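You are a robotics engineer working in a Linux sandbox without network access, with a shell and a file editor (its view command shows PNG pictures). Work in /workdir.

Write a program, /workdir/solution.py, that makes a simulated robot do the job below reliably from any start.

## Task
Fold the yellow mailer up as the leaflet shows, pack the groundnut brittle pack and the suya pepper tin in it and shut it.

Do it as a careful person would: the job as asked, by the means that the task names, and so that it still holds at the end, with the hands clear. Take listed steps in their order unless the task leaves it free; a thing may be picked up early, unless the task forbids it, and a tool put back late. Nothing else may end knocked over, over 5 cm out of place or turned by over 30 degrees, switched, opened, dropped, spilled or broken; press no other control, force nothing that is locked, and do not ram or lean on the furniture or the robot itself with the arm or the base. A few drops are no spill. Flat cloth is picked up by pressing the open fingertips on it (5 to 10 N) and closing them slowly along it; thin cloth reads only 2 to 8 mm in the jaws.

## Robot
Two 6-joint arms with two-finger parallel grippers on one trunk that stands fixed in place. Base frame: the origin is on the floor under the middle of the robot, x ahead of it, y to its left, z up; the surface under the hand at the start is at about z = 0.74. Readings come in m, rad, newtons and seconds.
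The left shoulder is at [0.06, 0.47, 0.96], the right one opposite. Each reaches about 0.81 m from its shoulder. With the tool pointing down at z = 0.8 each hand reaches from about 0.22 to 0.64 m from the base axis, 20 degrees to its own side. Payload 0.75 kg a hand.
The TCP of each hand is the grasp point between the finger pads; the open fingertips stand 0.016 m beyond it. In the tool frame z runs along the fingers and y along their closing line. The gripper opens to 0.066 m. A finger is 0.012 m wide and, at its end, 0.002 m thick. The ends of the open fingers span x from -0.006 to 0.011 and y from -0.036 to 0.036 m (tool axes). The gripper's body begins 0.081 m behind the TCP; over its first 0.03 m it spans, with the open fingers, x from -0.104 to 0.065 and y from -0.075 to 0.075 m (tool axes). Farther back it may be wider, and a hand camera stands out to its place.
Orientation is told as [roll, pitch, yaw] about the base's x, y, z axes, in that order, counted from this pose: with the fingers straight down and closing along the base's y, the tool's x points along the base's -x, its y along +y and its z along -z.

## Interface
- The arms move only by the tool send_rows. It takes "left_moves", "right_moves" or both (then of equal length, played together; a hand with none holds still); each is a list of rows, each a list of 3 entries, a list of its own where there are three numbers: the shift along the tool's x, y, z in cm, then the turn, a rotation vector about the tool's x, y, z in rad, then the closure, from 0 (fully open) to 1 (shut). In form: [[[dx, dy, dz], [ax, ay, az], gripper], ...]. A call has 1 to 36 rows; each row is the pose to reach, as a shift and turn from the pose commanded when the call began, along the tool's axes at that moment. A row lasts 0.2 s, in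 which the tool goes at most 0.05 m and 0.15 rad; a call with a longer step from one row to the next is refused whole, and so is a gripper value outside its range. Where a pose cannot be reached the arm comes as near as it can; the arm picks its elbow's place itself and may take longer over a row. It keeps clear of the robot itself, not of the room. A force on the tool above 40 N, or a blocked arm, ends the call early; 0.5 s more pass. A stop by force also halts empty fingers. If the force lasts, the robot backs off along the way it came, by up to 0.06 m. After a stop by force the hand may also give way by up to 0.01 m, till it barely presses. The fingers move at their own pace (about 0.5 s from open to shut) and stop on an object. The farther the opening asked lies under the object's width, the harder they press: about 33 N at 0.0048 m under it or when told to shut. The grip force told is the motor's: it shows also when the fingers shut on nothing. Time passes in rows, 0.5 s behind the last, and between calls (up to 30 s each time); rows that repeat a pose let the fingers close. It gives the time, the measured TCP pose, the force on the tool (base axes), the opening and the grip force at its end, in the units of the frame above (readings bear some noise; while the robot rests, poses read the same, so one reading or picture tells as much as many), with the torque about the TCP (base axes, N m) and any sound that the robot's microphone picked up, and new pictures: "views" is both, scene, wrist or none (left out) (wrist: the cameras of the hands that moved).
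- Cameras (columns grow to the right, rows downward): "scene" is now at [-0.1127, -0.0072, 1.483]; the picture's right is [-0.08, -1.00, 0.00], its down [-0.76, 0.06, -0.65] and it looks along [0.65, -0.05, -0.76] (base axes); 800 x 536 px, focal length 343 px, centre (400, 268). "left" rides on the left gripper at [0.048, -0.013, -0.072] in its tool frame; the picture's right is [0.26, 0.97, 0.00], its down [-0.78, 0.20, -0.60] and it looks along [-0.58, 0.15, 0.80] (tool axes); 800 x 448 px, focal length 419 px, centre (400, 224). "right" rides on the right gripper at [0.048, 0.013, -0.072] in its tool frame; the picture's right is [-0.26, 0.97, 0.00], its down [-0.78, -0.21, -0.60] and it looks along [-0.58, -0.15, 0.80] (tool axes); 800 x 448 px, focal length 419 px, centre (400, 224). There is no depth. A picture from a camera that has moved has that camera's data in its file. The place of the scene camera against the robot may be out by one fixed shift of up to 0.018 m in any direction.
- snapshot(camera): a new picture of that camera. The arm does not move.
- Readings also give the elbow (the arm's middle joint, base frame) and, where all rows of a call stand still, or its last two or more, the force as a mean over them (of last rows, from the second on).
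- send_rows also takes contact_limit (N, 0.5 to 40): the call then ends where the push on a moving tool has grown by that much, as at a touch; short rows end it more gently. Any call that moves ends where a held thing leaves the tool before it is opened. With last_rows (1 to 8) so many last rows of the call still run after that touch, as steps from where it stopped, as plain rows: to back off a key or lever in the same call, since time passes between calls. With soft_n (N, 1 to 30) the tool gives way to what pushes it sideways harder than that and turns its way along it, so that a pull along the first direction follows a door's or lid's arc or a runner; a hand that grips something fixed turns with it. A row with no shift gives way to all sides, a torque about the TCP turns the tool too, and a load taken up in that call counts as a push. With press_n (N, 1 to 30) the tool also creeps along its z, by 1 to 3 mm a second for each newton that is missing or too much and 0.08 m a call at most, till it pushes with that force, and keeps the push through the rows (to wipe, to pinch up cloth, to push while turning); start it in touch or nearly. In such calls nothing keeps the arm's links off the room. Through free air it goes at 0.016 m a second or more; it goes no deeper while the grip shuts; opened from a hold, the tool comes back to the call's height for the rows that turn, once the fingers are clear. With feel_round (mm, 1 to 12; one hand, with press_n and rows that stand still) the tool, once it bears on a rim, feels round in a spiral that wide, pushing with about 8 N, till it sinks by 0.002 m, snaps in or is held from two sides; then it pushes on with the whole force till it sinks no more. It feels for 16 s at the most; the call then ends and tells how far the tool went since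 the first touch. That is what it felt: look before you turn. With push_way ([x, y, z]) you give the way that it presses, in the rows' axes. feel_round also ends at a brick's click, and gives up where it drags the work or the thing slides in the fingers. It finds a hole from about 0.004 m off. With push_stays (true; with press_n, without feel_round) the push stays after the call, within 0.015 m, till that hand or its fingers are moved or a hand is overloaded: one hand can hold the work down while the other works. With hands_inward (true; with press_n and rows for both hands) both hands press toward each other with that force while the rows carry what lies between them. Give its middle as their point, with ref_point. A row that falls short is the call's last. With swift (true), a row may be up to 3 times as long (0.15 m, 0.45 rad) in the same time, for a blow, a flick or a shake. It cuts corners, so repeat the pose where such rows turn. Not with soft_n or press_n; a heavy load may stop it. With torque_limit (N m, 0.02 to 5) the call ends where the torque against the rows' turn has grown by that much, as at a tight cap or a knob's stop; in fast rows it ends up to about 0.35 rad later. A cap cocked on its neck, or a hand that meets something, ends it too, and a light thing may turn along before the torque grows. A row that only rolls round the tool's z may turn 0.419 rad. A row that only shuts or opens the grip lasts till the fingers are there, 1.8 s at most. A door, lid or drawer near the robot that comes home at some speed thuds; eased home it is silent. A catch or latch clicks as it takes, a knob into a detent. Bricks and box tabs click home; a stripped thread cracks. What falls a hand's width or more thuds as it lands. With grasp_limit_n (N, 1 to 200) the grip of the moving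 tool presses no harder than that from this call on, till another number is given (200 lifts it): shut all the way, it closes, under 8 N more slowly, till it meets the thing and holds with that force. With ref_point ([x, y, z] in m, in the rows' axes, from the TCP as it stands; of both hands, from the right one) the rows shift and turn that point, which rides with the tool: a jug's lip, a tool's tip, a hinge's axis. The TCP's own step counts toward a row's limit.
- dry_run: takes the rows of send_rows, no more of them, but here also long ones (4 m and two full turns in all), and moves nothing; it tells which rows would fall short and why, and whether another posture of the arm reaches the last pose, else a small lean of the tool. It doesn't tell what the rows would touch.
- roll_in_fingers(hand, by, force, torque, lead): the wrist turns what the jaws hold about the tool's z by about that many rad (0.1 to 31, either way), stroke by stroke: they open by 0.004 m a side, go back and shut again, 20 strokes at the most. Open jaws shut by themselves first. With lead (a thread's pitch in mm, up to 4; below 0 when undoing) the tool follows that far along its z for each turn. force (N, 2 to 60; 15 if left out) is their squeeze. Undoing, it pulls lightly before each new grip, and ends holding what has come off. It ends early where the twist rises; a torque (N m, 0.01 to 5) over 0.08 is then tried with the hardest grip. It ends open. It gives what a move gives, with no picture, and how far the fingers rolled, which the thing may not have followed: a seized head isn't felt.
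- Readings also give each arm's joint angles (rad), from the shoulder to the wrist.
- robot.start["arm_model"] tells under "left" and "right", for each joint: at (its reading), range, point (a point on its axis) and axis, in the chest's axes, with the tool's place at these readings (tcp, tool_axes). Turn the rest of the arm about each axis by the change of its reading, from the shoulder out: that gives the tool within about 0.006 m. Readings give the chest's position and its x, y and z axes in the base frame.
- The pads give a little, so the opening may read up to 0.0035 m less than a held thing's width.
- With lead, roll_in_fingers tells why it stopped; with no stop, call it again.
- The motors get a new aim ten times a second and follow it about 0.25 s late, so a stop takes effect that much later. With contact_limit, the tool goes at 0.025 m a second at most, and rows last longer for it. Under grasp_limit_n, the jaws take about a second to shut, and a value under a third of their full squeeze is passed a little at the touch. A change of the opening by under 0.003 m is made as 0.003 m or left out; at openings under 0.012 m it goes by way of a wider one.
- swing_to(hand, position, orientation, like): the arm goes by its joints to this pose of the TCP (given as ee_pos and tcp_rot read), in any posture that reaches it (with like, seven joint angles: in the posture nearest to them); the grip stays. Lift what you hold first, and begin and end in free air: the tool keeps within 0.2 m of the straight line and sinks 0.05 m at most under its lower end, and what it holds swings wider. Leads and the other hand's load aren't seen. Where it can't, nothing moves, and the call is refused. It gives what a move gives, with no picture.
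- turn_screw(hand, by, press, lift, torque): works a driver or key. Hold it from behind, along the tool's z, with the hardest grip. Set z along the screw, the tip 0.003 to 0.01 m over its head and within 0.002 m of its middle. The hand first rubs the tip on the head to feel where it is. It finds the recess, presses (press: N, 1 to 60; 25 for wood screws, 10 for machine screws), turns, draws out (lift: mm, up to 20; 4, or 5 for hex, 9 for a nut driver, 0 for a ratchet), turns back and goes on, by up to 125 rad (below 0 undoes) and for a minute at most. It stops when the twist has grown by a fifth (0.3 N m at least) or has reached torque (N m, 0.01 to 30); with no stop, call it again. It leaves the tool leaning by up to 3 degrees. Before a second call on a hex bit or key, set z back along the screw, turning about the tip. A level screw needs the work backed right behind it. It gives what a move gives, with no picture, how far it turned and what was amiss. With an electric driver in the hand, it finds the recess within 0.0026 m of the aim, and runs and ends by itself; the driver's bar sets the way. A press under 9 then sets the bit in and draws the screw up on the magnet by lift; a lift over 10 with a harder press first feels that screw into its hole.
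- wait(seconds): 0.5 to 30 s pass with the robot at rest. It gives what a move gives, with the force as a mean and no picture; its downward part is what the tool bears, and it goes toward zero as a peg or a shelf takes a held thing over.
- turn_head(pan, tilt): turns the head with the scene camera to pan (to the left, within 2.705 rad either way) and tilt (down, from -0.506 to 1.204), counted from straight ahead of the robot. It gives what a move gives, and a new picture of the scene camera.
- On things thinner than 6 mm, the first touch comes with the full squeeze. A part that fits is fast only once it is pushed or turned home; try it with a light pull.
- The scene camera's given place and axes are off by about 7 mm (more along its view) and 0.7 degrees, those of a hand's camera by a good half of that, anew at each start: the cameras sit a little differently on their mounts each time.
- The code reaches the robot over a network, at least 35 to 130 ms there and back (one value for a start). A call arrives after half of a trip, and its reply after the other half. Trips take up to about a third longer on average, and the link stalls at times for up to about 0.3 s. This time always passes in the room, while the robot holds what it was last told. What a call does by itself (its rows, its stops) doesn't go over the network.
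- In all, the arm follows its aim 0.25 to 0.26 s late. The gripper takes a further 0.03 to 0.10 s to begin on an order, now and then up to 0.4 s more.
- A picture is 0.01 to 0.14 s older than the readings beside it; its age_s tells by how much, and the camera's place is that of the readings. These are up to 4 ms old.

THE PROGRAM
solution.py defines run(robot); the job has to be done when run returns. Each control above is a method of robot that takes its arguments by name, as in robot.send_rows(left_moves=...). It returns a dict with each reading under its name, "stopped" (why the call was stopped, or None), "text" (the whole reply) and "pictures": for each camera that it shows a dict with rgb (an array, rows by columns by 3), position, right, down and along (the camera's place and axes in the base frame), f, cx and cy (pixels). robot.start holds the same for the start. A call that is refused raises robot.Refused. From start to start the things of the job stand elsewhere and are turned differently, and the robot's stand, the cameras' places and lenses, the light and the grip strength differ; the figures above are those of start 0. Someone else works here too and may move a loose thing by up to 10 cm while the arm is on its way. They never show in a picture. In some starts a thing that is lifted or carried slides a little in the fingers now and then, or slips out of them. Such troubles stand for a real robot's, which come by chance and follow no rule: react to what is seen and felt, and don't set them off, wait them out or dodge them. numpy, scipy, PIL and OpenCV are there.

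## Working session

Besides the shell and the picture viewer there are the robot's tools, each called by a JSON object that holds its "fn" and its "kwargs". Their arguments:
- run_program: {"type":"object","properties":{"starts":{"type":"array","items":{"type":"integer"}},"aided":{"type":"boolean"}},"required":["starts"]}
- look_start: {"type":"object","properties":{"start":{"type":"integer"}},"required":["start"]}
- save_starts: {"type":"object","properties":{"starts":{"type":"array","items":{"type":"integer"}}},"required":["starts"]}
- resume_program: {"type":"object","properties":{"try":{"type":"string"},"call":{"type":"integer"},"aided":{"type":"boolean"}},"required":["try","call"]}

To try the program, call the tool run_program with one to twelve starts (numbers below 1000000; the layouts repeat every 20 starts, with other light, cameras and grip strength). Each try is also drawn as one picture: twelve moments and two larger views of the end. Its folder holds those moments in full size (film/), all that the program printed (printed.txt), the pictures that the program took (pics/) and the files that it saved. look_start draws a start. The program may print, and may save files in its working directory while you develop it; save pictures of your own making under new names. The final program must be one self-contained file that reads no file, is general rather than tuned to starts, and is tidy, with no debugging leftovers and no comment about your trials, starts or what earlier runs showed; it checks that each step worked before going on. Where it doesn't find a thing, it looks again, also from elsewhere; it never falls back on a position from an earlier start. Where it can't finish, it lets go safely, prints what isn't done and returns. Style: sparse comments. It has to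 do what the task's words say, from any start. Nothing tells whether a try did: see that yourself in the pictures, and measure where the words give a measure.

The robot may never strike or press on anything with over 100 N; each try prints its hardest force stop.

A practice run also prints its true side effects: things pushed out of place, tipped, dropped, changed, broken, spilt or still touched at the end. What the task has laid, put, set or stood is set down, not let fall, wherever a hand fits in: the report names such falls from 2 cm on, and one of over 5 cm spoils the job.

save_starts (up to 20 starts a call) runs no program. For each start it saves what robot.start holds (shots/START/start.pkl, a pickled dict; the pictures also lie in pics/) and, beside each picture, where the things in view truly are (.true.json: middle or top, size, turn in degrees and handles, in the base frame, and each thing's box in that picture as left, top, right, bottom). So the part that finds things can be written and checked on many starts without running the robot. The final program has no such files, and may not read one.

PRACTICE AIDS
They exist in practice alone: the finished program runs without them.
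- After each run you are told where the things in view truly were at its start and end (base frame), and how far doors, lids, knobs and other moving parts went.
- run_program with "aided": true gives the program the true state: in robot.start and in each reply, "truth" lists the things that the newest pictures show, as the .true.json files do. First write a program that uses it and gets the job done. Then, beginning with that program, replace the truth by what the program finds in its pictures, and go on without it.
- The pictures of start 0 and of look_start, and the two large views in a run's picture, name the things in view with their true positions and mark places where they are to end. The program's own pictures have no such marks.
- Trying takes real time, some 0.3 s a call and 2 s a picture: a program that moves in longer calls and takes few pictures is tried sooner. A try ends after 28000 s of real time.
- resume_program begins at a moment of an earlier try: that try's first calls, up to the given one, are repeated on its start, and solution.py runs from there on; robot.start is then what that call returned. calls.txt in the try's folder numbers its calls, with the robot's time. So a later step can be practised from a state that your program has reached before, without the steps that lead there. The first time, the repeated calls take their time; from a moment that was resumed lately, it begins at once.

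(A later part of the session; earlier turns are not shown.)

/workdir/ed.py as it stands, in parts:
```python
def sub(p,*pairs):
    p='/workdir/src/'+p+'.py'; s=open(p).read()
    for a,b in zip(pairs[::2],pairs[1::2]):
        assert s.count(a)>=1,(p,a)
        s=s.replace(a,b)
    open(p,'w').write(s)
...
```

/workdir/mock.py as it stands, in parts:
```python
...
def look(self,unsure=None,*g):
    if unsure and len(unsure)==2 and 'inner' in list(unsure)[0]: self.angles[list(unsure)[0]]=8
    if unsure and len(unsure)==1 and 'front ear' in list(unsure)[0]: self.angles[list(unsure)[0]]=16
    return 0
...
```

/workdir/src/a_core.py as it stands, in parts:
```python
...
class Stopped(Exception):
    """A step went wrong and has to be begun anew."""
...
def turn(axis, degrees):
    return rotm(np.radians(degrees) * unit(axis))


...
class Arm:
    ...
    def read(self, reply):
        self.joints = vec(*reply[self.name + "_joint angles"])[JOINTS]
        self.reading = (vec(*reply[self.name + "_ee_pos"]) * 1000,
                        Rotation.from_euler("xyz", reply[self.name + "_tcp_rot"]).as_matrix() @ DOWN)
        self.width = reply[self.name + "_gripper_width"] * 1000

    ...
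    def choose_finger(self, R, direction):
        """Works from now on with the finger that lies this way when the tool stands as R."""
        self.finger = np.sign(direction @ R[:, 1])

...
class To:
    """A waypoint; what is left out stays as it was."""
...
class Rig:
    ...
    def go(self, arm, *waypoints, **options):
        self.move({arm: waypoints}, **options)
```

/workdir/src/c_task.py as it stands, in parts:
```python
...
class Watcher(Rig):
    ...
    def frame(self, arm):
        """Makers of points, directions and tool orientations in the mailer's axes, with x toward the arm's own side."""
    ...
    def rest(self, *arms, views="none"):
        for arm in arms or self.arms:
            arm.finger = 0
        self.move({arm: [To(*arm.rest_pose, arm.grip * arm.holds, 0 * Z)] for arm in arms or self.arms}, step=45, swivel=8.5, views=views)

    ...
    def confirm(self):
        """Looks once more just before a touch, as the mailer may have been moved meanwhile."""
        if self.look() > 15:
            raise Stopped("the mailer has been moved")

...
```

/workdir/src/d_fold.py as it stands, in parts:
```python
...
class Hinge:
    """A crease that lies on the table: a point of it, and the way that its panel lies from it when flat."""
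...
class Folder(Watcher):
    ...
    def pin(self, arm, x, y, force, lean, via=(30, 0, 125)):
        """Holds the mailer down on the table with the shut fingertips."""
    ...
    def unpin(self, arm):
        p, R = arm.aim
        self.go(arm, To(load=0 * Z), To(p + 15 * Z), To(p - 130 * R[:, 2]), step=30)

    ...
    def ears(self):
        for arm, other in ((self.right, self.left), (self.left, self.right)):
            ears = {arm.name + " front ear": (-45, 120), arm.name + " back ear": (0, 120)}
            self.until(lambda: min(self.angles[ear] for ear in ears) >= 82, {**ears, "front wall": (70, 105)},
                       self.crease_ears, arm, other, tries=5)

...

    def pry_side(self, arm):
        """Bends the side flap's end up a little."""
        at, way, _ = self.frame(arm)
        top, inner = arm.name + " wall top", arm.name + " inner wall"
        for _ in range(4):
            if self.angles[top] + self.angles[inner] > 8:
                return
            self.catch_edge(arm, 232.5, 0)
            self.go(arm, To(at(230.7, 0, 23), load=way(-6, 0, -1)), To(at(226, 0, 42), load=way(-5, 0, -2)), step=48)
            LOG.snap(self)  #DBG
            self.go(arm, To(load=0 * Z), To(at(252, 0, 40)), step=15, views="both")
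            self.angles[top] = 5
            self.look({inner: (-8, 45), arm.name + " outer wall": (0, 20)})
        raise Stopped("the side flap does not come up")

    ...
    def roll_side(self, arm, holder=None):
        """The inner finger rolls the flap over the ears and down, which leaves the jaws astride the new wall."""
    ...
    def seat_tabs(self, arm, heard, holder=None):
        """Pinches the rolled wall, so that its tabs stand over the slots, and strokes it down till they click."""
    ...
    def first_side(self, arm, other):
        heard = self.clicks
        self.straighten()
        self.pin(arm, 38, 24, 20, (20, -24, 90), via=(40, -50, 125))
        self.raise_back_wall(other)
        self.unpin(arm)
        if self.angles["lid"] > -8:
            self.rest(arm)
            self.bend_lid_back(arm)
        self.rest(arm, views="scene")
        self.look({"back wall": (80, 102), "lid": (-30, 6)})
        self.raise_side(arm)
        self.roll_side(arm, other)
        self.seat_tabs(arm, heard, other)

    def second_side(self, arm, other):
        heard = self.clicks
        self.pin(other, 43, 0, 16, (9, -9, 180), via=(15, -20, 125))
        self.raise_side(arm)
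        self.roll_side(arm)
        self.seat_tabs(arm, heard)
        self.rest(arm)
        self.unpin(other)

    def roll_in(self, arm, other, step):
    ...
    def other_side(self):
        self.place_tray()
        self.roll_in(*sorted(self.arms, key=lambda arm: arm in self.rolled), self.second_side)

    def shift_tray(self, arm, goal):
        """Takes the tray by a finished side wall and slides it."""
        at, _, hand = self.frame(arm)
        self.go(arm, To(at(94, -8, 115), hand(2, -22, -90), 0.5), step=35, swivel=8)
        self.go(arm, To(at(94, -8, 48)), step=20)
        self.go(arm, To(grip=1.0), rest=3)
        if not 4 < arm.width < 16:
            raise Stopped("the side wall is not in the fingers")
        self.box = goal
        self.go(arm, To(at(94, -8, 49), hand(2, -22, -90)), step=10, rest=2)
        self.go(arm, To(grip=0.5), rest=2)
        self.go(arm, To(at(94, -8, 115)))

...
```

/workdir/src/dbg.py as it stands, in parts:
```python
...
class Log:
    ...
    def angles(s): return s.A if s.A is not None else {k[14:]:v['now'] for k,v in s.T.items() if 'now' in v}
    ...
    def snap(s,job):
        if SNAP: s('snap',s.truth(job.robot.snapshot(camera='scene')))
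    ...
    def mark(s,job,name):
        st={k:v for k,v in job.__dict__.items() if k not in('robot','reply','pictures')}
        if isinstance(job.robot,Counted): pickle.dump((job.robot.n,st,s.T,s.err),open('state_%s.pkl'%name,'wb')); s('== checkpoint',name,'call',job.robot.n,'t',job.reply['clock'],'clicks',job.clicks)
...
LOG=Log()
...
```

```bash
cd /workdir && sed -n '/def raise_side/,/def roll_side/p' runs/064_start102/solution.py; for s in 101 102 103 105 107 108; do echo "== $s"; ./lg 064_start$s 170 | grep -A1 'raise_side\|catch_edge' | grep -B2 -A1 'raise_side' | grep -v '^--\|^snap *$' | head -30; done
```

```text
    def raise_side(self, arm):
        """Pries the side flap up and stands it against the ears, which leaves it half open."""
        at, way, hand = self.frame(arm)
        name = arm.name + " outer wall"
        for attempt in range(5):
            if self.angles[name] > 22:
                return
            if attempt == 4:
                raise Stopped("the side flap does not come up")
            self.catch_edge(arm, 232.5, 0)
            self.go(arm, To(at(230.7, 0, 23), load=way(-6, 0, -1)), To(at(225, 0, 46), load=way(-5.6, 0, -2)),
                    To(at(203, 0, 56), hand(17, 0, -90), load=way(-4, 0, -1)),
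                    To(at(180, 0, 72), hand(28, 0, -90), load=way(-2, 0, 0)), step=48, swivel=8.5)
            self.go(arm, To(at(148, 0, 100), hand(45, 0, -90)), To(at(108, 0, 112)), To(at(85, 0, 113), load=-3 * way(X)), step=15, rest=1)
            self.go(arm, To(at(108, 0, 112), load=0 * Z), To(at(148, 0, 100)), To(at(185, 0, 85)), To(at(250, 0, 80)), views="scene")
            self.angles.update({name: 42, arm.name + " wall top": 6, arm.name + " inner wall": 4})
            self.look({name: (0, 70)})

    def roll_side(self, arm, holder=None):
== 101
134 catch_edge:5 |L p(-240 -1 8) e(-1 -1 -0) F(0 2 2) w66   
135 catch_edge:6 |L p(-232 -2 0) e(1 -2 0) F(-7 -4 4) w66   
136 raise_side:10 |L p(-176 -1 73) e(4 -1 1) F(4 7 -3) w66   # lt=8 li=7 
137 raise_side:13 |L p(-80 -3 114) e(5 -3 1) F(-4 -5 1) w66   
138 raise_side:14 |L p(-250 -1 79) e(0 -1 -1) F(2 6 -4) w66   
  look1 r0 q0.94 (360 -1 -94) d(-0.2 0.8 0.2) lo=0/-0
139 catch_edge:5 |L p(-239 -1 10) e(1 -1 2) F(1 1 2) w66   # M(354 -2 741)y-93 t0 
140 catch_edge:6 |L p(-226 -4 1) e(7 -4 1) F(-5 -5 4) w66   
141 raise_side:10 |L p(-179 -0 74) e(1 -0 2) F(2 6 -3) w66   # lo=21 lt=27 li=23 
142 raise_side:13 |L p(-80 -1 114) e(5 -1 1) F(-4 -5 2) w66   # lt=21 li=18 
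143 raise_side:14 |L p(-251 1 81) e(-1 1 1) F(2 6 -4) w66   # lt=12 li=10 
  look1 r0 q0.89 (360 -1 -94) d(-0.1 0.8 -0.7) lo=41/21
163 catch_edge:5 |R p(239 -3 7) e(-0 -3 -1) F(-0 1 2) w64   
164 catch_edge:6 |R p(232 -2 -1) e(-1 -2 -1) F(8 -3 11) w66   # rt=0 
165 raise_side:10 |R p(179 -1 73) e(-1 -1 1) F(-3 5 -2) w64   # ro=25 rt=23 ri=20 
166 raise_side:13 |R p(81 -2 114) e(-4 -2 1) F(6 -5 2) w64   # ro=88 rt=15 ri=12 
167 raise_side:14 |R p(249 0 79) e(-1 0 -1) F(-3 6 -5) w64   # ro=41 rt=9 ri=7 
  look1 r0 q0.91 (362 0 -94) d(-1.0 1.8 -1.2) ro=42/41
== 102
145 catch_edge:5 |L p(-239 1 8) e(1 1 0) F(1 3 2) w66   
146 catch_edge:6 |L p(-238 1 1) e(-6 1 1) F(-13 -8 12) w66   
147 raise_side:10 |L p(-176 -1 72) e(4 -1 0) F(4 7 -3) w66   # M(362 -13 741)y-92 t0 lt=6 li=13 
148 raise_side:13 |L p(-80 -5 113) e(5 -5 0) F(-4 -6 0) w66   
149 raise_side:14 |L p(-250 1 80) e(0 1 0) F(2 6 -4) w66   
  look1 r0 q0.90 (363 -11 -92) d(0.3 0.6 -0.3) lo=1/-0
150 catch_edge:5 |L p(-239 1 8) e(0 1 0) F(1 3 3) w66   
151 catch_edge:6 |L p(-236 1 0) e(-3 1 0) F(-11 -6 8) w66   
152 raise_side:10 |L p(-180 -1 71) e(0 -1 -1) F(3 7 -4) w66   # M(362 -13 742)y-92 t0 lo=18 lt=22 li=33 
153 raise_side:13 |L p(-82 -1 114) e(3 -1 1) F(-6 -5 2) w66   # lt=18 li=28 
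154 raise_side:14 |L p(-251 1 79) e(-1 1 -1) F(2 8 -4) w66   # M(362 -13 741)y-92 t0 lt=9 li=16 
  look1 r0 q0.83 (363 -10 -92) d(0.2 0.2 -0.3) lo=39/18
178 catch_edge:5 |R p(241 -1 9) e(1 -1 1) F(-1 2 3) w64   
179 catch_edge:6 |R p(233 -2 0) e(0 -1 0) F(10 -5 6) w65   
180 raise_side:10 |R p(180 -1 72) e(0 -1 0) F(-2 5 -3) w64   # ro=24 rt=24 ri=20 
181 raise_side:13 |R p(83 -3 115) e(-2 -3 2) F(5 -4 2) w64   # ro=86 rt=16 ri=12 
182 raise_side:14 |R p(249 -0 81) e(-1 -0 1) F(-3 6 -5) w64   # ro=40 rt=9 ri=7 
  look1 r0 q0.88 (365 -10 -93) d(-0.6 1.4 -1.0) ro=42/40
== 103
148 catch_edge:5 |L p(-241 -1 10) e(-1 -1 2) F(2 2 3) w66   
149 catch_edge:6 |L p(-234 -1 -1) e(-1 -0 -1) F(-10 -6 7) w66   
150 raise_side:10 |L p(-178 -1 73) e(2 -1 1) F(2 6 -2) w66   # lo=5 lt=26 li=52 
151 raise_side:13 |L p(-79 -4 114) e(6 -4 1) F(-5 -4 1) w66   
152 raise_side:14 |L p(-250 2 81) e(-0 2 1) F(3 6 -4) w66   # lt=7 li=23 
  look1 r0 q0.84 (354 -3 -91) d(2.4 2.8 -0.3) lo=2/5
153 catch_edge:5 |L p(-238 -0 9) e(1 -0 1) F(0 2 3) w66   # lbe=87 lo=3 
154 catch_edge:6 |L p(-223 -5 -0) e(9 -5 -0) F(-2 -5 3) w66   
155 raise_side:10 |L p(-178 -1 71) e(2 -1 -1) F(2 6 -4) w66   # M(348 6 742)y-90 t0 lo=17 lt=19 li=42 
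156 raise_side:13 |L p(-81 -2 115) e(4 -2 2) F(-5 -5 1) w66   # lt=20 
157 raise_side:14 |L p(-250 -0 80) e(0 -0 -0) F(3 5 -4) w66   # M(348 6 741)y-90 t0 lt=10 li=24 
  look1 r35 q0.78 (355 -2 -91) d(2.1 3.1 -0.3) lo=40/17
== 105
164 catch_edge:5 |R p(242 -1 8) e(3 -1 -0) F(-1 1 3) w66   
165 catch_edge:6 |R p(231 -2 -1) e(-1 -2 -1) F(8 -3 5) w66   # M(368 1 741)y-87 t0 
166 raise_side:10 |R p(176 -2 72) e(-4 -2 0) F(-3 4 -4) w66   # M(368 1 742)y-87 t0 rt=8 ri=7 
167 raise_side:13 |R p(81 -7 114) e(-4 -7 1) F(4 -5 1) w66   
168 raise_side:14 |R p(247 1 78) e(-3 1 -2) F(-2 5 -5) w66   
  look1 r0 q0.93 (365 5 -87) d(0.4 2.2 -0.0) ro=0/-0
169 catch_edge:5 |R p(239 -1 9) e(-0 -1 1) F(-0 2 3) w66   
170 catch_edge:6 |R p(225 -6 -1) e(-7 -6 -1) F(4 -2 4) w66   # M(367 1 742)y-87 t0 
171 raise_side:10 |R p(180 -2 70) e(0 -2 -2) F(-3 5 -2) w66   # M(368 1 742)y-87 t0 rbe=87 ro=17 rt=29 ri=25 
172 raise_side:13 |R p(81 -2 114) e(-4 -2 1) F(5 -5 1) w66   # ro=81 rt=22 ri=18 
173 raise_side:14 |R p(252 -1 78) e(2 -1 -2) F(-2 6 -4) w66   # M(368 1 741)y-87 t0 rt=12 ri=10 
  look1 r0 q0.88 (365 5 -87) d(0.3 2.3 -0.0) ro=41/81
200 catch_edge:5 |L p(-240 -1 8) e(-0 -1 -0) F(1 1 3) w64   
201 catch_edge:6 |L p(-239 -2 0) e(-6 -2 0) F(-14 -8 13) w66   
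202 raise_side:10 |L p(-181 1 72) e(-1 1 0) F(3 6 -3) w64   # lo=21 lt=27 li=21 
203 raise_side:13 |L p(-84 -3 114) e(1 -3 1) F(-6 -3 2) w64   # lo=84 lt=19 li=14 
204 raise_side:14 |L p(-250 1 80) e(0 1 -0) F(2 6 -4) w64   # lt=11 li=8 
  look1 r0 q0.89 (365 -3 -89) d(2.4 3.7 1.1) lo=41/84
== 107
155 catch_edge:5 |L p(-238 -1 8) e(1 -1 -0) F(1 1 3) w66   
156 catch_edge:6 |L p(-233 -1 -1) e(-0 -1 -1) F(-9 -6 5) w66   # M(358 -4 741)y-93 t0 
157 raise_side:10 |L p(-176 -1 74) e(4 -1 2) F(4 7 -3) w66   # lt=9 li=7 
158 raise_side:13 |L p(-80 -5 115) e(5 -5 2) F(-5 -5 2) w66   
159 raise_side:14 |L p(-249 -0 80) e(1 -0 0) F(1 5 -3) w66   
  look1 r0 q0.94 (362 -4 -93) d(-0.4 2.3 -0.7) lo=1/-0
160 catch_edge:5 |L p(-239 -0 7) e(1 -0 -1) F(1 2 2) w66   
161 catch_edge:6 |L p(-226 -5 -1) e(7 -5 -1) F(-5 -4 3) w66   
162 raise_side:10 |L p(-180 -1 70) e(0 -1 -2) F(2 6 -2) w66   # M(358 -4 742)y-93 t0 lbe=87 lo=18 lt=30 li=25 
163 raise_side:13 |L p(-81 -3 115) e(4 -3 2) F(-5 -4 1) w66   # lt=23 li=18 
164 raise_side:14 |L p(-250 -1 82) e(-0 -1 2) F(1 6 -5) w66   # M(358 -4 741)y-93 t0 lt=13 li=10 
  look1 r0 q0.85 (362 -4 -93) d(-0.6 2.3 -0.8) lo=41/18
191 catch_edge:5 |R p(241 -2 7) e(1 -2 -1) F(-0 2 2) w64   
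192 catch_edge:6 |R p(239 -1 0) e(7 -1 0) F(15 -8 14) w65   
193 raise_side:10 |R p(178 -2 71) e(-2 -2 -1) F(-5 6 -3) w64   # M(362 1 741)y-91 t0 rt=7 ri=12 
194 raise_side:13 |R p(80 -4 114) e(-5 -4 1) F(4 -4 2) w64   
195 raise_side:14 |R p(250 -1 80) e(0 -1 0) F(-3 5 -4) w64   
  look1 r0 q0.92 (366 1 -91) d(-0.9 2.2 -0.8) ro=1/-0
196 catch_edge:5 |R p(239 1 11) e(-0 1 3) F(-1 2 2) w64   
197 catch_edge:6 |R p(239 1 1) e(6 1 1) F(15 -8 15) w65   
198 raise_side:10 |R p(180 -2 72) e(-0 -2 -0) F(-4 6 -3) w64   # ro=17 rt=25 ri=32 
199 raise_side:13 |R p(82 -2 114) e(-3 -2 1) F(5 -5 2) w64   # ro=79 rt=19 ri=25 
200 raise_side:14 |R p(249 -1 79) e(-1 -1 -1) F(-3 5 -4) w64   # rt=10 ri=14 
  look1 r0 q0.81 (366 1 -91) d(-0.5 2.1 -0.8) ro=41/79
== 108
144 catch_edge:5 |R p(240 -2 9) e(0 -2 1) F(-1 2 2) w66   
145 catch_edge:6 |R p(238 -1 1) e(6 -1 1) F(14 -7 13) w66   
146 raise_side:10 |R p(177 -1 73) e(-3 -1 1) F(-5 6 -3) w66   # rt=7 ri=12 
147 raise_side:13 |R p(79 -3 115) e(-6 -3 2) F(5 -4 2) w66   
148 raise_side:14 |R p(249 1 79) e(-1 1 -1) F(-2 5 -4) w66   
  look1 r0 q0.91 (354 -0 -90) d(-0.4 2.0 0.2) ro=-0/-0
149 catch_edge:5 |R p(239 -1 10) e(-1 -1 2) F(-1 2 2) w66   
150 catch_edge:6 |R p(223 -5 1) e(-9 -5 1) F(5 -3 5) w66   
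151 raise_side:10 |R p(178 -3 71) e(-2 -3 -1) F(-3 4 -3) w66   # ro=15 rt=27 ri=35 
152 raise_side:13 |R p(83 -1 116) e(-2 -1 3) F(6 -3 2) w66   # rt=22 ri=28 
153 raise_side:14 |R p(248 -0 80) e(-2 -0 0) F(-2 4 -5) w66   # rt=11 ri=16 
  look1 r0 q0.86 (354 -1 -90) d(-0.0 2.1 0.2) ro=38/15
173 catch_edge:5 |L p(-240 -1 9) e(-0 -1 1) F(1 1 2) w64   
174 catch_edge:6 |L p(-234 -2 -2) e(-2 -2 -2) F(-10 -4 4) w65   # M(354 -1 741)y-90 t0 
175 raise_side:10 |L p(-177 -2 70) e(3 -2 -2) F(4 5 -4) w64   # M(355 -1 741)y-90 t0 lt=6 li=15 
176 raise_side:13 |L p(-80 -5 113) e(5 -5 0) F(-4 -4 3) w64   
177 raise_side:14 |L p(-249 -1 80) e(1 -1 0) F(3 4 -6) w64   
  look1 r0 q0.91 (358 -3 -89) d(0.5 2.0 0.2) lo=2/0
178 catch_edge:5 |L p(-238 -1 7) e(1 -1 -1) F(1 2 2) w64   
179 catch_edge:6 |L p(-237 -1 -1) e(-5 -1 -1) F(-12 -5 16) w66   
180 raise_side:10 |L p(-180 -1 70) e(0 -1 -2) F(2 6 -4) w64   # lo=16 lt=23 li=38 
181 raise_side:13 |L p(-83 -2 113) e(2 -2 0) F(-6 -3 2) w64   # lo=77 lt=18 li=31 
182 raise_side:14 |L p(-251 0 78) e(-1 0 -2) F(2 4 -5) w64   # lo=35 lt=9 li=18 
  look1 r0 q0.80 (358 -3 -90) d(-0.2 2.0 -0.0) lo=39/35
```

```bash
cd /workdir && cat ed.py && cat > e1.py <<'EOF'
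from ed import *
import re
f='src/d_fold.py'
s=open(f).read()
a=s.index('    def pry_side'); b=s.index('    def roll_side')
s=s[:a]+'''    def scoop_side(self, arm, holder):
        """The holder lifts the mailer a little, so that a finger goes in under the side flap and stands it against the ears."""
        at, way, hand = self.frame(arm)
        hinge, (p, R), load = Hinge((98.2, 0), X), holder.aim, holder.load
        arm.choose_finger(hand(56, 0, -90), way(X))
        self.go(arm, To(at(275, 10, 90), hand(56, 0, -90), 0.0), To(at(252, 20, 7)), step=30, swivel=8)
        self.go(holder, To(load=0 * Z), To(p + 13 * Z, turn(np.cross(way(X), Z), 3) @ R), step=10, rest=2)
        LOG.snap(self)  #DBG
        self.go(arm, To(at(212, 20, 7)), To(at(hinge.at(12, 114, 0) + 20 * Y)), step=12)
        self.go(holder, To(p, R), To(load=load), step=8, rest=1)
        LOG.snap(self)  #DBG
        self.go(arm, To(at(hinge.at(25, 110, 0) + 10 * Y)), To(at(hinge.at(45, 106, 0))), To(at(hinge.at(65, 106, 0)), hand(45, 0, -90)),
                To(at(108, 0, 110)), To(at(88, 0, 112), load=-3 * way(X)), To(at(72, 0, 106), load=way(-4, 0, -2)), step=15, rest=1)
        LOG.snap(self)  #DBG
        self.go(arm, To(at(90, 0, 112), load=0 * Z), To(at(148, 0, 100)), To(at(185, 0, 85)), To(at(250, 0, 80)), views="both")
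        self.angles.update({arm.name + " outer wall": 42, arm.name + " wall top": 10})

    def raise_side(self, arm, holder):
        name = arm.name + " outer wall"
        LOG.mark(self, "flap_" + arm.name)  #DBG
        for _ in range(4):
            if self.angles[name] > 22:
                return
            self.scoop_side(arm, holder)
            self.look({name: (0, 70), arm.name + " wall top": (0, 25)})
        raise Stopped("the side flap does not stay up")

'''+s[b:]
open(f,'w').write(s)
sub(f,'''        self.raise_side(arm)
        self.roll_side(arm, other)''','''        self.raise_side(arm, other)
        self.roll_side(arm, other)''',
'''        self.pin(other, 43, 0, 16, (9, -9, 180), via=(15, -20, 125))
        self.raise_side(arm)
        self.roll_side(arm)
        self.seat_tabs(arm, heard)
        self.rest(arm)
        self.unpin(other)
''','''        self.grip_side(other)
        self.go(other, To(load=-16 * Z), step=8)
        self.raise_side(arm, other)
        self.roll_side(arm)
        self.seat_tabs(arm, heard, other)
''',
'''    def shift_tray(self, arm, goal):
        """Takes the tray by a finished side wall and slides it."""
        at, _, hand = self.frame(arm)
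        self.go(arm, To(at(94, -8, 115), hand(2, -22, -90), 0.5), step=35, swivel=8)
        self.go(arm, To(at(94, -8, 48)), step=20)
        self.go(arm, To(grip=1.0), rest=3)
        if not 4 < arm.width < 16:
            raise Stopped("the side wall is not in the fingers")
        self.box = goal
''','''    def grip_side(self, arm):
        at, _, hand = self.frame(arm)
        arm.finger = 0
        self.go(arm, To(at(94, -8, 115), hand(2, -22, -90), 0.5), step=35, swivel=8, views="both")
        self.confirm()
        self.go(arm, To(at(94, -8, 48)), step=20)
        self.go(arm, To(grip=1.0), rest=3)
        if not 4 < arm.width < 16:
            raise Stopped("the side wall is not in the fingers")

    def shift_tray(self, arm, goal):
        """Takes the tray by a finished side wall and slides it."""
        at, _, hand = self.frame(arm)
        self.grip_side(arm)
        self.box = goal
''')
EOF
python3 e1.py && cat mock.py
```

```text
def sub(p,*pairs):
    p='/workdir/src/'+p+'.py'; s=open(p).read()
    for a,b in zip(pairs[::2],pairs[1::2]):
        assert s.count(a)>=1,(p,a)
        s=s.replace(a,b)
    open(p,'w').write(s)
def method(p,name,text):
    import re
    p='/workdir/src/'+p+'.py'; s=open(p).read()
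    m=re.search(r'^( *)def %s\(.*?(?=^\1(def |@)|^\S|\Z)'%name,s,re.S|re.M); assert m,name
    old=m.group(0); tail=old[len(old.rstrip('\n')):]
    open(p,'w').write(s[:m.start()]+(text.strip('\n')+tail if text else '')+s[m.end():])Traceback (most recent call last):
  File "/workdir/e1.py", line 35, in <module>
    sub(f,'''        self.raise_side(arm)
    ~~~^^^^^^^^^^^^^^^^^^^^^^^^^^^^^^^^^^
            self.roll_side(arm, other)''','''        self.raise_side(arm, other)
            ^^^^^^^^^^^^^^^^^^^^^^^^^^^^^^^^^^^^^^^^^^^^^^^^^^^^^^^^^^^^^^^^^^^^
    ...<36 lines>...
            self.box = goal
            ^^^^^^^^^^^^^^^
    ''')
    ^^^^
  File "/workdir/ed.py", line 2, in sub
    p='/workdir/src/'+p+'.py'; s=open(p).read()
                                 ~~~~^^^
FileNotFoundError: [Errno 2] No such file or directory: '/workdir/src/src/d_fold.py.py'
```

```bash
cd /workdir && python3 - <<'EOF'
s=open('e1.py').read()
i=s.index("sub(f,")
open('e1.py','w').write("from ed import *\nf='d_fold'\n"+s[i:])
EOF
python3 e1.py && cat mock.py
```

```text
# mock.py start [x y yaw] : the whole program against a perfect robot; prints warnings only
import sys,os,pickle,json,numpy as np,mk
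g={'__name__':'sol0'}; exec(compile(mk.build(snap=0,clear=int(os.environ.get('CLEAR',0))),'solution.py','exec'),g); globals().update({k:v for k,v in g.items() if k[0]!='_'})
class Bot:
    Refused=KeyError; n=0; rows=0
    def __getattr__(s,k):
        def f(**kw):
            s.n+=1; s.rows+=2.5+max(len(kw.get('left_moves',[])),len(kw.get('right_moves',[])))+5*kw.get('seconds',0); return {'stopped':None,'text':'','clock':0}
        return f
def take(self,reply):
    self.reply=reply
    if sys._getframe(3).f_code.co_name=='seat_tabs': self.clicks+=1
    LOG.A=self.angles; LOG.place=self.box
    for a in self.arms:
        a.joints=a.q-a.offset; a.width=max(5,66*(1-a.grip))
        for gd in self.goods:
            if gd.arm is a and a.grip>.99 and self.carrying: a.width=gd.width-2
Rig.take=take
OUT=[]; PTS=[]
def note(rig,arms):
    fr=sys._getframe(2)
    while fr.f_code.co_name in('go','both','move'): fr=fr.f_back
    if LOG.warn: OUT.append('%s:%d '%(fr.f_code.co_name,fr.f_lineno-fr.f_code.co_firstlineno)+' '.join({w[:4]:w for w in sorted(LOG.warn,reverse=True)}.values()))
    g=' '.join('%s=%.0f'%(k,v) for k,v in LOG.gap.items() if v<(2 if 'fing' in k else 10)); LOG.gap={}
    if g: OUT.append('   %s:%d '%(fr.f_code.co_name,fr.f_lineno-fr.f_code.co_firstlineno)+g)
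    LOG.warn=set()
LOG.note=note; LOG.f=open(os.devnull,'w'); LOG.found=lambda *a:0
_reach=LOG.reach
def reach(arm,q,p,R,grip=1.):
    _reach(arm,q,p,R,grip); PTS.append(GB@R.T+p)
    if abs(q[4])<0.3: LOG.warn.add('SING %s %.2f'%(arm.name,q[4]))
    if q[2]<0.55: LOG.warn.add('FAR %s %.2f'%(arm.name,q[2]))
LOG.reach=reach
def look(self,unsure=None,*g):
    if unsure and len(unsure)==2 and 'inner' in list(unsure)[0]: self.angles[list(unsure)[0]]=8
    if unsure and len(unsure)==1 and 'front ear' in list(unsure)[0]: self.angles[list(unsure)[0]]=16
    return 0
Watcher.look=look; Watcher.hand_view=lambda s,a:None; Good.fit=lambda s,v,p,t=0:(p,1); Packer.locate=lambda s,g:g.place
_sd=Packer.set_down
def sd(s,good,spot,heading,h): _sd(s,good,spot,heading,h); good.place=Place(*spot[:2],heading*good.arm.side)
Packer.set_down=sd
def job_for(n):
    b=Bot(); b.start=pickle.load(open(f'shots/{n}/start.pkl','rb')); j=Packer(b); j.carrying=False
    T={t['name']:t for t in json.load(open(f'shots/{n}/pics/000_scene.true.json'))['things']}
    P=lambda t:Place(t['centre'][0]*1000,t['centre'][1]*1000,t['yaw'])
    j.box=P(T['yellow mailer'])
    for gd,a in zip(j.goods,j.arms):
        gd.arm=a; gd.place=P(T[gd.name[4:]]) if gd.name[4:] in T else None
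    for a in j.arms: j.swing(a,*a.rest_pose)
    LOG.warn=set(); OUT.clear(); return j
def fold_all(j):
    T=[]; j.goal=j.box
    j.carrying=False
    for gd in j.goods: gd.place=Place(400,455*gd.arm.side,40*gd.arm.side)
    def pack(): j.place_tray(); j.carrying=True; j.pack(); j.carrying=False
    for st in (j.front_wall,j.ears,j.back_and_side,j.other_side,pack,j.shut):
        r=j.robot.rows; st(); T.append(round((j.robot.rows-r)/5))
    return T
if __name__=='__main__':
    j=job_for(int(sys.argv[1])); j.box=Place(*map(float,sys.argv[2:5])); print(fold_all(j),j.robot.n); j.angles.update({'lid':70,'tuck flap':48}); j.lift_lid(j.right); j.rest(); j.angles.update({'lid':70,'tuck flap':100}); j.press_lid(j.right); j.rest(); j.angles.update({'lid':35,'tuck flap':42}); j.box=Place(372,100,-110); j.carry(Place(*TRAY_PLACE)); print('\n'.join(OUT))
```

```bash
cd /workdir && CLEAR=1 python3 mock.py 0 354 0 -90 | grep -i 'scoop\|grip_side\|roll_side\|seat\|second\|^\[' | cut -c1-200; cat > x.py <<'EOF'
def experiment(job):
    arm = job.left if job.left.grip < .9 else job.right
    other = job.right if arm is job.left else job.left
    heard = job.clicks
    job.raise_side(arm, other)
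    job.roll_side(arm, other)
    job.seat_tabs(arm, heard, other)
    job.rest(views="scene")
    job.angles.update(dict.fromkeys(("front wall", "back wall", arm.name + " front ear", arm.name + " back ear"), 90))
    job.look()
    job.other_side()
    LOG.mark(job, 7)
EOF
python3 mk.py exp flap_left 067_start101 x.py
```

```text
[89, 87, 154, 68, 48, 112] 188
   scoop_side:6 l:fing/lfe=1 l:fing/lbe=0
   scoop_side:9 l:fing/lbe=0 l:fing/lfe=1
   roll_side:6 r:fing/ri=0 r:fing/rt=0
   roll_side:7 r:fing/rt=0 r:fing/ri=0 r:rail/ri=4 r:fing/ro=0
   roll_side:8 r:fing/ro=0 r:fing/rt=0 r:fing/ri=0 r:rail/ri=0
   roll_side:11 r:fing/ro=0 r:fing/rt=0 r:fing/ri=2 r:rail/ri=0
roll_side:14 SING right 0.28
   roll_side:14 r:fing/ro=0 r:fing/rt=0 r:rail/ri=0 r:fing/ri=0 r:fing/F=0
   seat_tabs:11 r:fing/rfe=0 r:fing/ro=0 r:fing/rt=0 r:fing/ri=0
   seat_tabs:13 r:fing/rfe=0 r:fing/ro=0 r:fing/rt=0 r:fing/ri=0
   seat_tabs:14 r:fing/F=0 r:fing/rfe=0 r:fing/ro=0 r:fing/rt=0 r:fing/ri=0
   seat_tabs:16 r:fing/F=0 r:fing/rfe=2 r:fing/ro=0 r:fing/ri=0
   seat_tabs:20 l:fing/lbe=0
   grip_side:6 r:fing/rfe=0 r:fing/ro=0 r:fing/rt=0 r:fing/ri=0
   second_side:3 r:fing/rfe=0 r:fing/ro=0 r:fing/rt=0 r:fing/ri=0
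   scoop_side:6 r:fing/rfe=0 r:fing/ro=0 r:fing/rt=0 r:fing/ri=0
   scoop_side:9 r:fing/ro=0 r:fing/rt=0 r:fing/ri=0 r:fing/rfe=0
   roll_side:6 l:fing/li=0 l:fing/lt=0
   roll_side:7 l:fing/lt=0 l:fing/li=0 l:rail/li=4 l:fing/lo=0
   roll_side:8 l:fing/lo=0 l:fing/lt=0 l:fing/li=0 l:rail/li=0
   roll_side:11 l:fing/lo=0 l:fing/lt=0 l:fing/li=2 l:rail/li=0
roll_side:14 SING left 0.28
   roll_side:14 l:fing/lo=0 l:fing/lt=0 l:rail/li=0 l:fing/li=0 l:fing/F=0
   seat_tabs:11 l:fing/lfe=0 l:fing/lo=0 l:fing/lt=0 l:fing/li=0
   seat_tabs:13 l:fing/lfe=0 l:fing/lo=0 l:fing/lt=0 l:fing/li=0
   seat_tabs:14 l:fing/F=0 l:fing/lfe=0 l:fing/lo=0 l:fing/lt=0 l:fing/li=0
   seat_tabs:16 l:fing/F=0 l:fing/lfe=2 l:fing/lo=0 l:fing/li=0
   seat_tabs:20 r:fing/rfe=0 r:fing/ro=0 r:fing/rt=0 r:fing/ri=0
runs/067_start101 ['== checkpoint flap_left call 151 t 408.4 clicks 0\n']
1890 lines
```

{"fn": "resume_program", "kwargs": {"try": "067_start101", "call": 151, "aided": true}}

```text
start 101: the program ran to its end; ended at 547 s after 55 calls; force stops 0; side effects: none; picture: runs/068_start101/film.png
truly, at the start (base frame, m): yellow mailer middle [0.319, 0.087, 0.741], turned -100.0 degrees; groundnut brittle pack middle [0.526, -0.193, 0.749], turned -97.0 degrees; yellow mailer inside top [0.323, 0.086, 0.743], turned -100.0 degrees; suya pepper tin middle [0.56, 0.285, 0.749], turned 7.0 degrees; yellow mailer right back ear middle [0.387, -0.048, 0.741], turned to 0.0 degrees (shut 90.0, open 0.0); yellow mailer right outer wall middle [0.297, -0.042, 0.741], turned to -0.0 degrees (shut 90.0, open 0.0); yellow mailer right wall top middle [0.291, -0.078, 0.741], turned to 0.0 degrees (shut 90.0, open 0.0); yellow mailer right inner wall middle [0.285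, -0.113, 0.741], turned to 0.0 degrees (shut 90.0, open 0.0); yellow mailer left inner wall middle [0.353, 0.286, 0.741], turned to 0.0 degrees (shut 90.0, open 0.0); yellow mailer right lid wing middle [0.48, -0.053, 0.741], turned to 0.0 degrees (shut 90.0, open 0.0); yellow mailer left back ear middle [0.428, 0.191, 0.741], turned to 0.0 degrees (shut 90.0, open 0.0); yellow mailer right front ear middle [0.21, -0.018, 0.741], turned to -0.0 degrees (shut 90.0, open 0.0); yellow mailer left wall top middle [0.347, 0.251, 0.741], turned to 0.0 degrees (shut 90.0, open 0.0); yellow mailer back wall middle [0.409, 0.071, 0.741], turned to -0.0 degrees (shut 90.0, open 0.0); yellow mailer left outer wall middle [0.341, 0.216, 0.741], turned to -0.0 degrees (shut 90.0, open 0.0); yellow mailer left lid wing middle [0.517, 0.166, 0.741], turned to 0.0 degrees (shut 90.0, open 0.0)
truly, at the end (base frame, m): yellow mailer middle [0.353, -0.006, 0.741], turned -92.0 degrees; groundnut brittle pack middle [0.394, -0.458, 0.749], turned -97.0 degrees; yellow mailer inside top [0.357, -0.006, 0.743], turned -92.0 degrees; suya pepper tin middle [0.391, 0.454, 0.749], turned 38.0 degrees; yellow mailer right lid wing middle [0.424, -0.119, 0.863], turned to 0.0 degrees (shut 90.0, open 0.0); yellow mailer left lid wing middle [0.431, 0.103, 0.862], turned to -1.4 degrees (shut 90.0, open 0.0); yellow mailer right wall top middle [0.35, -0.101, 0.807], turned to 82.4 degrees (shut 90.0, open 0.0); yellow mailer left wall top middle [0.356, 0.089, 0.807], turned to 82.4 degrees (shut 90.0, open 0.0); yellow mailer right outer wall middle [0.35, -0.104, 0.774], turned to 89.6 degrees (shut 90.0, open 0.0); yellow mailer right inner wall middle [0.351, -0.097, 0.775], turned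 to 96.9 degrees (shut 90.0, open 0.0); yellow mailer left outer wall middle [0.356, 0.092, 0.774], turned to 89.6 degrees (shut 90.0, open 0.0); yellow mailer left inner wall middle [0.356, 0.085, 0.775], turned to 96.9 degrees (shut 90.0, open 0.0); yellow mailer tuck flap middle [0.45, -0.009, 0.945], turned to -1.4 degrees (shut 90.0, open 0.0); yellow mailer lid middle [0.427, -0.008, 0.862], turned to -14.1 degrees (shut 90.0, open 0.0); yellow mailer front wall middle [0.294, -0.004, 0.774], turned to 89.0 degrees (shut 90.0, open 0.0); yellow mailer back wall middle [0.413, -0.008, 0.774], turned to 89.4 degrees (shut 90.0, open 0.0)
truly, parts that move: yellow mailer right back ear turns from 90 (shut) to 0 (open) degrees: 0 at the start, 0 to 169.7 on the way, 89.5 at the end; yellow mailer right outer wall turns from 90 (shut) to 0 (open) degrees: -0 at the start, -0.1 to 90.4 on the way, 89.6 at the end; yellow mailer right wall top turns from 90 (shut) to 0 (open) degrees: 0 at the start, -0.1 to 98.5 on the way, 82.4 at the end; yellow mailer right inner wall turns from 90 (shut) to 0 (open) degrees: 0 at the start, 0 to 108 on the way, 96.9 at the end; yellow mailer left inner wall turns from 90 (shut) to 0 (open) degrees: 0 at the start, 0 to 105.7 on the way, 96.9 at the end; yellow mailer right lid wing turns from 90 (shut) to 0 (open) degrees: 0 at the start, 0 to 0 on the way, 0 at the end; yellow mailer left back ear turns from 90 (shut) to 0 (open) degrees: 0 at the start, 0 to 172 on the way, 89.8 at the end; yellow mailer right front ear turns from 90 (shut) to 0 (open) degrees: -0 at the start, -37.4 to 170.8 on the way, 89.4 at the end
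The mailer is folded, packed and shut.
```

```bash
cd /workdir && ./lg 068 170
```

```text
== checkpoint flap_left call 151 t 408.4 clicks 0
152 scoop_side:5 |L p(-251 21 4) e(1 1 -3) F(-2 -4 4) w66   # M(348 -3 742)y-91 t0 F=88 B=92 lid=-14 tuck=-2 lfe=93 rfe=91 lbe=90 rbe=89 
153 scoop_side:6 |R p(94 21 45) e(-1 1 -0) F(-7 3 -4) w2   # M(348 -2 750)y-91 t5 B=87 ro=2 
snap 
155 scoop_side:8 |L p(-211 20 23) e(-1 -0 -2) F(1 5 -6) w66   # M(350 -3 750)y-91 t5 lo=5 lt=2 li=2 
156 scoop_side:9 |R p(94 21 34) e(-1 0 2) F(9 -6 24) w2   # M(349 -3 742)y-92 t0 B=92 rbe=90 lo=10 lt=5 li=4 ro=1 
snap 
158 scoop_side:11 |L p(-72 -1 106) e(0 -1 0) F(-6 -5 3) w66   # M(349 -3 741)y-91 t0 lo=90 lt=19 li=16 lw=-2 
snap 
160 scoop_side:14 |L p(-252 -1 79) e(-2 -1 -1) F(3 6 -5) w66   # lo=44 lt=6 li=3 lw=-1 
  look2 r0 q0.94 o0.93 (355 -2 -91) d(0.3 1.0 -0.6) lo=43/44 lt=10/6
161 roll_side:5 |L p(-228 -5 69) e(-0 0 -1) F(-1 -4 2) w60   
162 roll_side:6 |L p(-97 -7 84) e(3 -2 -1) F(-4 -5 3) w60   # lo=90 lt=8 li=4 lw=-2 
163 roll_side:7 |L p(-82 -5 79) e(-0 -0 -1) F(-9 -5 6) w60   # lt=44 li=14 lw=-4 
164 roll_side:8 |L p(-80 -5 72) e(3 -0 -0) F(-1 0 13) w62   # lt=64 li=15 lw=-1 
165 nod:3 |R p(93 20 34) e(0 -2 -1) F(-0 0 -0) w2   # rbe=89 lo=88 lt=80 li=13 
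166 roll_side:11 |L p(-82 -5 55) e(-0 -0 -6) F(-0 -1 11) w62   # M(349 -4 742)y-92 t0 B=91 lfe=90 lo=89 lt=98 li=39 
snap # M(349 -3 743)y-91 t1 li=40 
169 roll_side:14 |L p(-72 -7 15) e(4 -2 3) F(3 0 4) w30   # M(350 -2 743)y-92 t1 B=89 li=63 
== checkpoint left call 169 t 460.6 clicks 0
170 seat_tabs:11 |L p(-93 -5 17) e(-0 0 0) F(6 3 -6) w8   # M(351 -4 743)y-92 t1 lo=90 lt=74 li=106 ro=0 
    tab pinch w8.3 g26 89.8 74.5 105.7 X 91.88 z 2.84
171 seat_tabs:13 |L p(-94 -5 17) e(-1 0 0) F(6 2 -5) w9   # B=88 lt=75 li=105 
172 seat_tabs:14 |L p(-94 -5 13) e(0 -0 0) F(-2 -0 10) w9  heard: click, click # B=90 lt=80 li=100 
    tab stroke w9.2 g5 89.7 80.5 99.9 X 91.95 z 2.16
173 seat_tabs:16 |L p(-96 -6 17) e(-2 -1 -1) F(4 3 -4) w22   # M(350 -4 743)y-92 t0 B=89 li=99 
174 seat_tabs:20 |R p(92 24 39) e(-1 1 5) F(1 -0 -3) w26   # M(350 -4 741)y-92 t0 
175 seat_tabs:21 |R p(93 -33 133) e(-1 -4 1) F(-3 3 -3) w26   
176 seat_tabs:22 |L p(-95 -49 100) e(-1 0 -2) F(6 4 -3) w30   
177 rest:3   # tuck=-1 
  look1 r0 q0.93 o0.97 (356 -2 -92) d(-0.9 1.4 -0.3) 
178 grip_side:3 |L p(-91 -10 117) e(3 -2 2) F(-6 -4 -1) w34   
  look2 r0 q0.92 o0.97 (356 -2 -92) d(-0.9 1.4 -0.4) 
179 grip_side:5 |L p(-93 -10 50) e(1 -2 2) F(2 1 3) w34   
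180 grip_side:6 |L p(-93 -10 48) e(1 -2 0) F(1 -0 6) w9   # M(350 -5 742)y-92 t0 lt=81 
181 second_side:3 |L p(-93 -10 48) e(1 -2 0) F(-2 -3 22) w9   
== checkpoint flap_right call 181 t 482.8 clicks 2
182 scoop_side:5 |R p(251 18 9) e(-1 -2 2) F(3 -5 3) w64   
183 scoop_side:6 |L p(-93 -10 59) e(1 -2 -2) F(6 4 -4) w9   # M(351 -7 758)y-92 t3 
snap 
185 scoop_side:8 |R p(211 20 25) e(2 0 0) F(-1 4 -6) w64   # M(351 -6 758)y-92 t3 ro=3 rt=1 ri=1 
186 scoop_side:9 |L p(-93 -8 49) e(1 0 1) F(-6 -6 18) w9   # M(352 -5 745)y-92 t2 lt=82 ro=8 rt=4 ri=3 
snap 
188 scoop_side:11 |R p(70 -3 105) e(-2 -3 -1) F(8 -5 2) w64   # M(353 -5 744)y-92 t2 ro=90 rt=27 ri=13 
snap # rbe=90 
190 scoop_side:14 |R p(250 1 81) e(0 1 1) F(-3 6 -5) w64   # M(353 -5 743)y-92 t1 rbe=89 ro=44 rt=10 ri=1 
  look2 r0 q0.90 o0.97 (360 -2 -92) d(-1.9 1.5 0.0) ro=44/44 rt=11/10
191 roll_side:5 |R p(230 -5 69) e(2 0 -1) F(2 -3 2) w60   # M(353 -6 743)y-92 t1 
192 roll_side:6 |R p(98 -7 86) e(-2 -2 1) F(4 -4 3) w60   # rbe=90 ro=89 
193 roll_side:7 |R p(82 -7 77) e(0 -2 -3) F(9 -4 5) w60   # M(353 -5 742)y-92 t0 ro=90 rt=52 ri=10 
194 roll_side:8 |R p(84 -7 64) e(1 -2 -8) F(0 2 8) w61   # M(353 -5 741)y-92 t0 rbe=89 ro=87 rt=95 
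195 roll_side:11 |R p(81 -7 53) e(-1 -2 -8) F(1 -3 12) w62   # rfe=89 ro=89 rt=98 ri=40 
snap # M(353 -6 741)y-92 t0 
198 roll_side:14 |R p(71 -7 15) e(-5 -2 3) F(-4 0 4) w29   # rbe=90 ri=63 
== checkpoint right call 198 t 533.3 clicks 2
199 seat_tabs:11 |R p(95 -6 17) e(2 -1 0) F(-7 3 -5) w8   # M(353 -6 742)y-92 t0 li=98 ro=90 rt=72 ri=108 
    tab pinch w8.3 g26 89.9 72.2 108.0 X 91.95 z 3.09
200 seat_tabs:13 |R p(95 -6 17) e(2 -1 0) F(-4 1 -4) w9   
201 seat_tabs:14 |R p(95 -5 10) e(1 -0 -3) F(-1 0 8) w9  heard: click, click # M(353 -6 741)y-92 t0 rt=81 ri=99 
    tab stroke w9.2 g6 89.7 81.2 99.1 X 91.83 z 2.07
202 seat_tabs:16 |R p(98 -5 15) e(4 -0 -3) F(-4 3 -5) w22   # M(353 -6 742)y-92 t0 F=89 rt=82 ri=97 
203 seat_tabs:20 |L p(-90 -10 48) e(3 1 -0) F(0 -0 1) w27   # M(353 -6 741)y-92 t0 li=97 
204 seat_tabs:21 |L p(-97 -50 153) e(1 2 3) F(1 0 -5) w27   
205 seat_tabs:22 |R p(95 -47 102) e(1 2 0) F(-8 3 -3) w30   
206 rest:3   
  look1 r0 q0.89 o0.96 (360 -5 -92) d(-0.4 1.5 -0.0) 
== checkpoint 7 call 206 t 547.2 clicks 4
```

```bash
cd /workdir && python3 mk.py 7 8 068
```

```text
runs/068_start101 ['== checkpoint 7 call 206 t 547.2 clicks 4\n']
1878 lines
```

{"fn": "resume_program", "kwargs": {"try": "068_start101", "call": 206, "aided": true}}

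```text
start 101: the program ran to its end; ended at 1001 s after 142 calls; force stops 0; side effects: none; picture: runs/069_start101/film.png
truly, at the start (base frame, m): yellow mailer middle [0.319, 0.087, 0.741], turned -100.0 degrees; groundnut brittle pack middle [0.526, -0.193, 0.749], turned -97.0 degrees; yellow mailer inside top [0.323, 0.086, 0.743], turned -100.0 degrees; suya pepper tin middle [0.56, 0.285, 0.749], turned 7.0 degrees; yellow mailer right back ear middle [0.387, -0.048, 0.741], turned to 0.0 degrees (shut 90.0, open 0.0); yellow mailer right outer wall middle [0.297, -0.042, 0.741], turned to -0.0 degrees (shut 90.0, open 0.0); yellow mailer right wall top middle [0.291, -0.078, 0.741], turned to 0.0 degrees (shut 90.0, open 0.0); yellow mailer right inner wall middle [0.285, -0.113, 0.741], turned to 0.0 degrees (shut 90.0, open 0.0); yellow mailer left inner wall middle [0.353, 0.286, 0.741], turned to 0.0 degrees (shut 90.0, open 0.0); yellow mailer right lid wing middle [0.48, -0.053, 0.741], turned to 0.0 degrees (shut 90.0, open 0.0); yellow mailer left back ear middle [0.428, 0.191, 0.741], turned to 0.0 degrees (shut 90.0, open 0.0); yellow mailer right front ear middle [0.21, -0.018, 0.741], turned to -0.0 degrees (shut 90.0, open 0.0); yellow mailer left wall top middle [0.347, 0.251, 0.741], turned to 0.0 degrees (shut 90.0, open 0.0); yellow mailer back wall middle [0.409, 0.071, 0.741], turned to -0.0 degrees (shut 90.0, open 0.0); yellow mailer left outer wall middle [0.341, 0.216, 0.741], turned to -0.0 degrees (shut 90.0, open 0.0); yellow mailer left lid wing middle [0.517, 0.166, 0.741], turned to 0.0 degrees (shut 90.0, open 0.0)
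truly, at the end (base frame, m): yellow mailer middle [0.271, -0.021, 0.741], turned -94.0 degrees; groundnut brittle pack middle [0.283, -0.048, 0.752], turned -3.0 degrees; yellow mailer inside top [0.275, -0.021, 0.743], turned -94.0 degrees; suya pepper tin middle [0.303, 0.015, 0.752], turned -31.0 degrees; yellow mailer right lid wing middle [0.273, -0.11, 0.844], turned to 85.5 degrees (shut 90.0, open 0.0); yellow mailer left lid wing middle [0.285, 0.067, 0.844], turned to 86.0 degrees (shut 90.0, open 0.0); yellow mailer right wall top middle [0.264, -0.116, 0.807], turned to 82.4 degrees (shut 90.0, open 0.0); yellow mailer tuck flap middle [0.256, -0.02, 0.93], turned to -0.7 degrees (shut 90.0, open 0.0); yellow mailer left wall top middle [0.278, 0.074, 0.807], turned to 82.4 degrees (shut 90.0, open 0.0); yellow mailer right outer wall middle [0.264, -0.119, 0.774], turned to 89.6 degrees (shut 90.0, open 0.0); yellow mailer right inner wall middle [0.264, -0.112, 0.775], turned to 96.9 degrees (shut 90.0, open 0.0); yellow mailer lid middle [0.3, -0.023, 0.856], turned to 30.4 degrees (shut 90.0, open 0.0); yellow mailer left outer wall middle [0.278, 0.078, 0.774], turned to 89.6 degrees (shut 90.0, open 0.0); yellow mailer left inner wall middle [0.277, 0.071, 0.775], turned to 96.9 degrees (shut 90.0, open 0.0); yellow mailer back wall middle [0.33, -0.025, 0.774], turned to 90.3 degrees (shut 90.0, open 0.0); yellow mailer front wall middle [0.212, -0.016, 0.774], turned to 89.5 degrees (shut 90.0, open 0.0)
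truly, parts that move: yellow mailer right back ear turns from 90 (shut) to 0 (open) degrees: 0 at the start, 0 to 90.3 on the way, 89.5 at the end; yellow mailer right outer wall turns from 90 (shut) to 0 (open) degrees: -0 at the start, -0.1 to 90.4 on the way, 89.6 at the end; yellow mailer right wall top turns from 90 (shut) to 0 (open) degrees: 0 at the start, -0.1 to 98.5 on the way, 82.4 at the end; yellow mailer right inner wall turns from 90 (shut) to 0 (open) degrees: 0 at the start, 0 to 108 on the way, 96.9 at the end; yellow mailer left inner wall turns from 90 (shut) to 0 (open) degrees: 0 at the start, 0 to 105.7 on the way, 96.9 at the end; yellow mailer right lid wing turns from 90 (shut) to 0 (open) degrees: 0 at the start, -0.6 to 91 on the way, 85.5 at the end; yellow mailer left back ear turns from 90 (shut) to 0 (open) degrees: 0 at the start, 0 to 90.2 on the way, 89.5 at the end; yellow mailer right front ear turns from 90 (shut) to 0 (open) degrees: -0 at the start, -0 to 89.5 on the way, 89.5 at the end
Could not fold the lid's wings and flap and shut it: it did not work in 14 tries. Not done: fold the lid's wings and flap and shut it.
```

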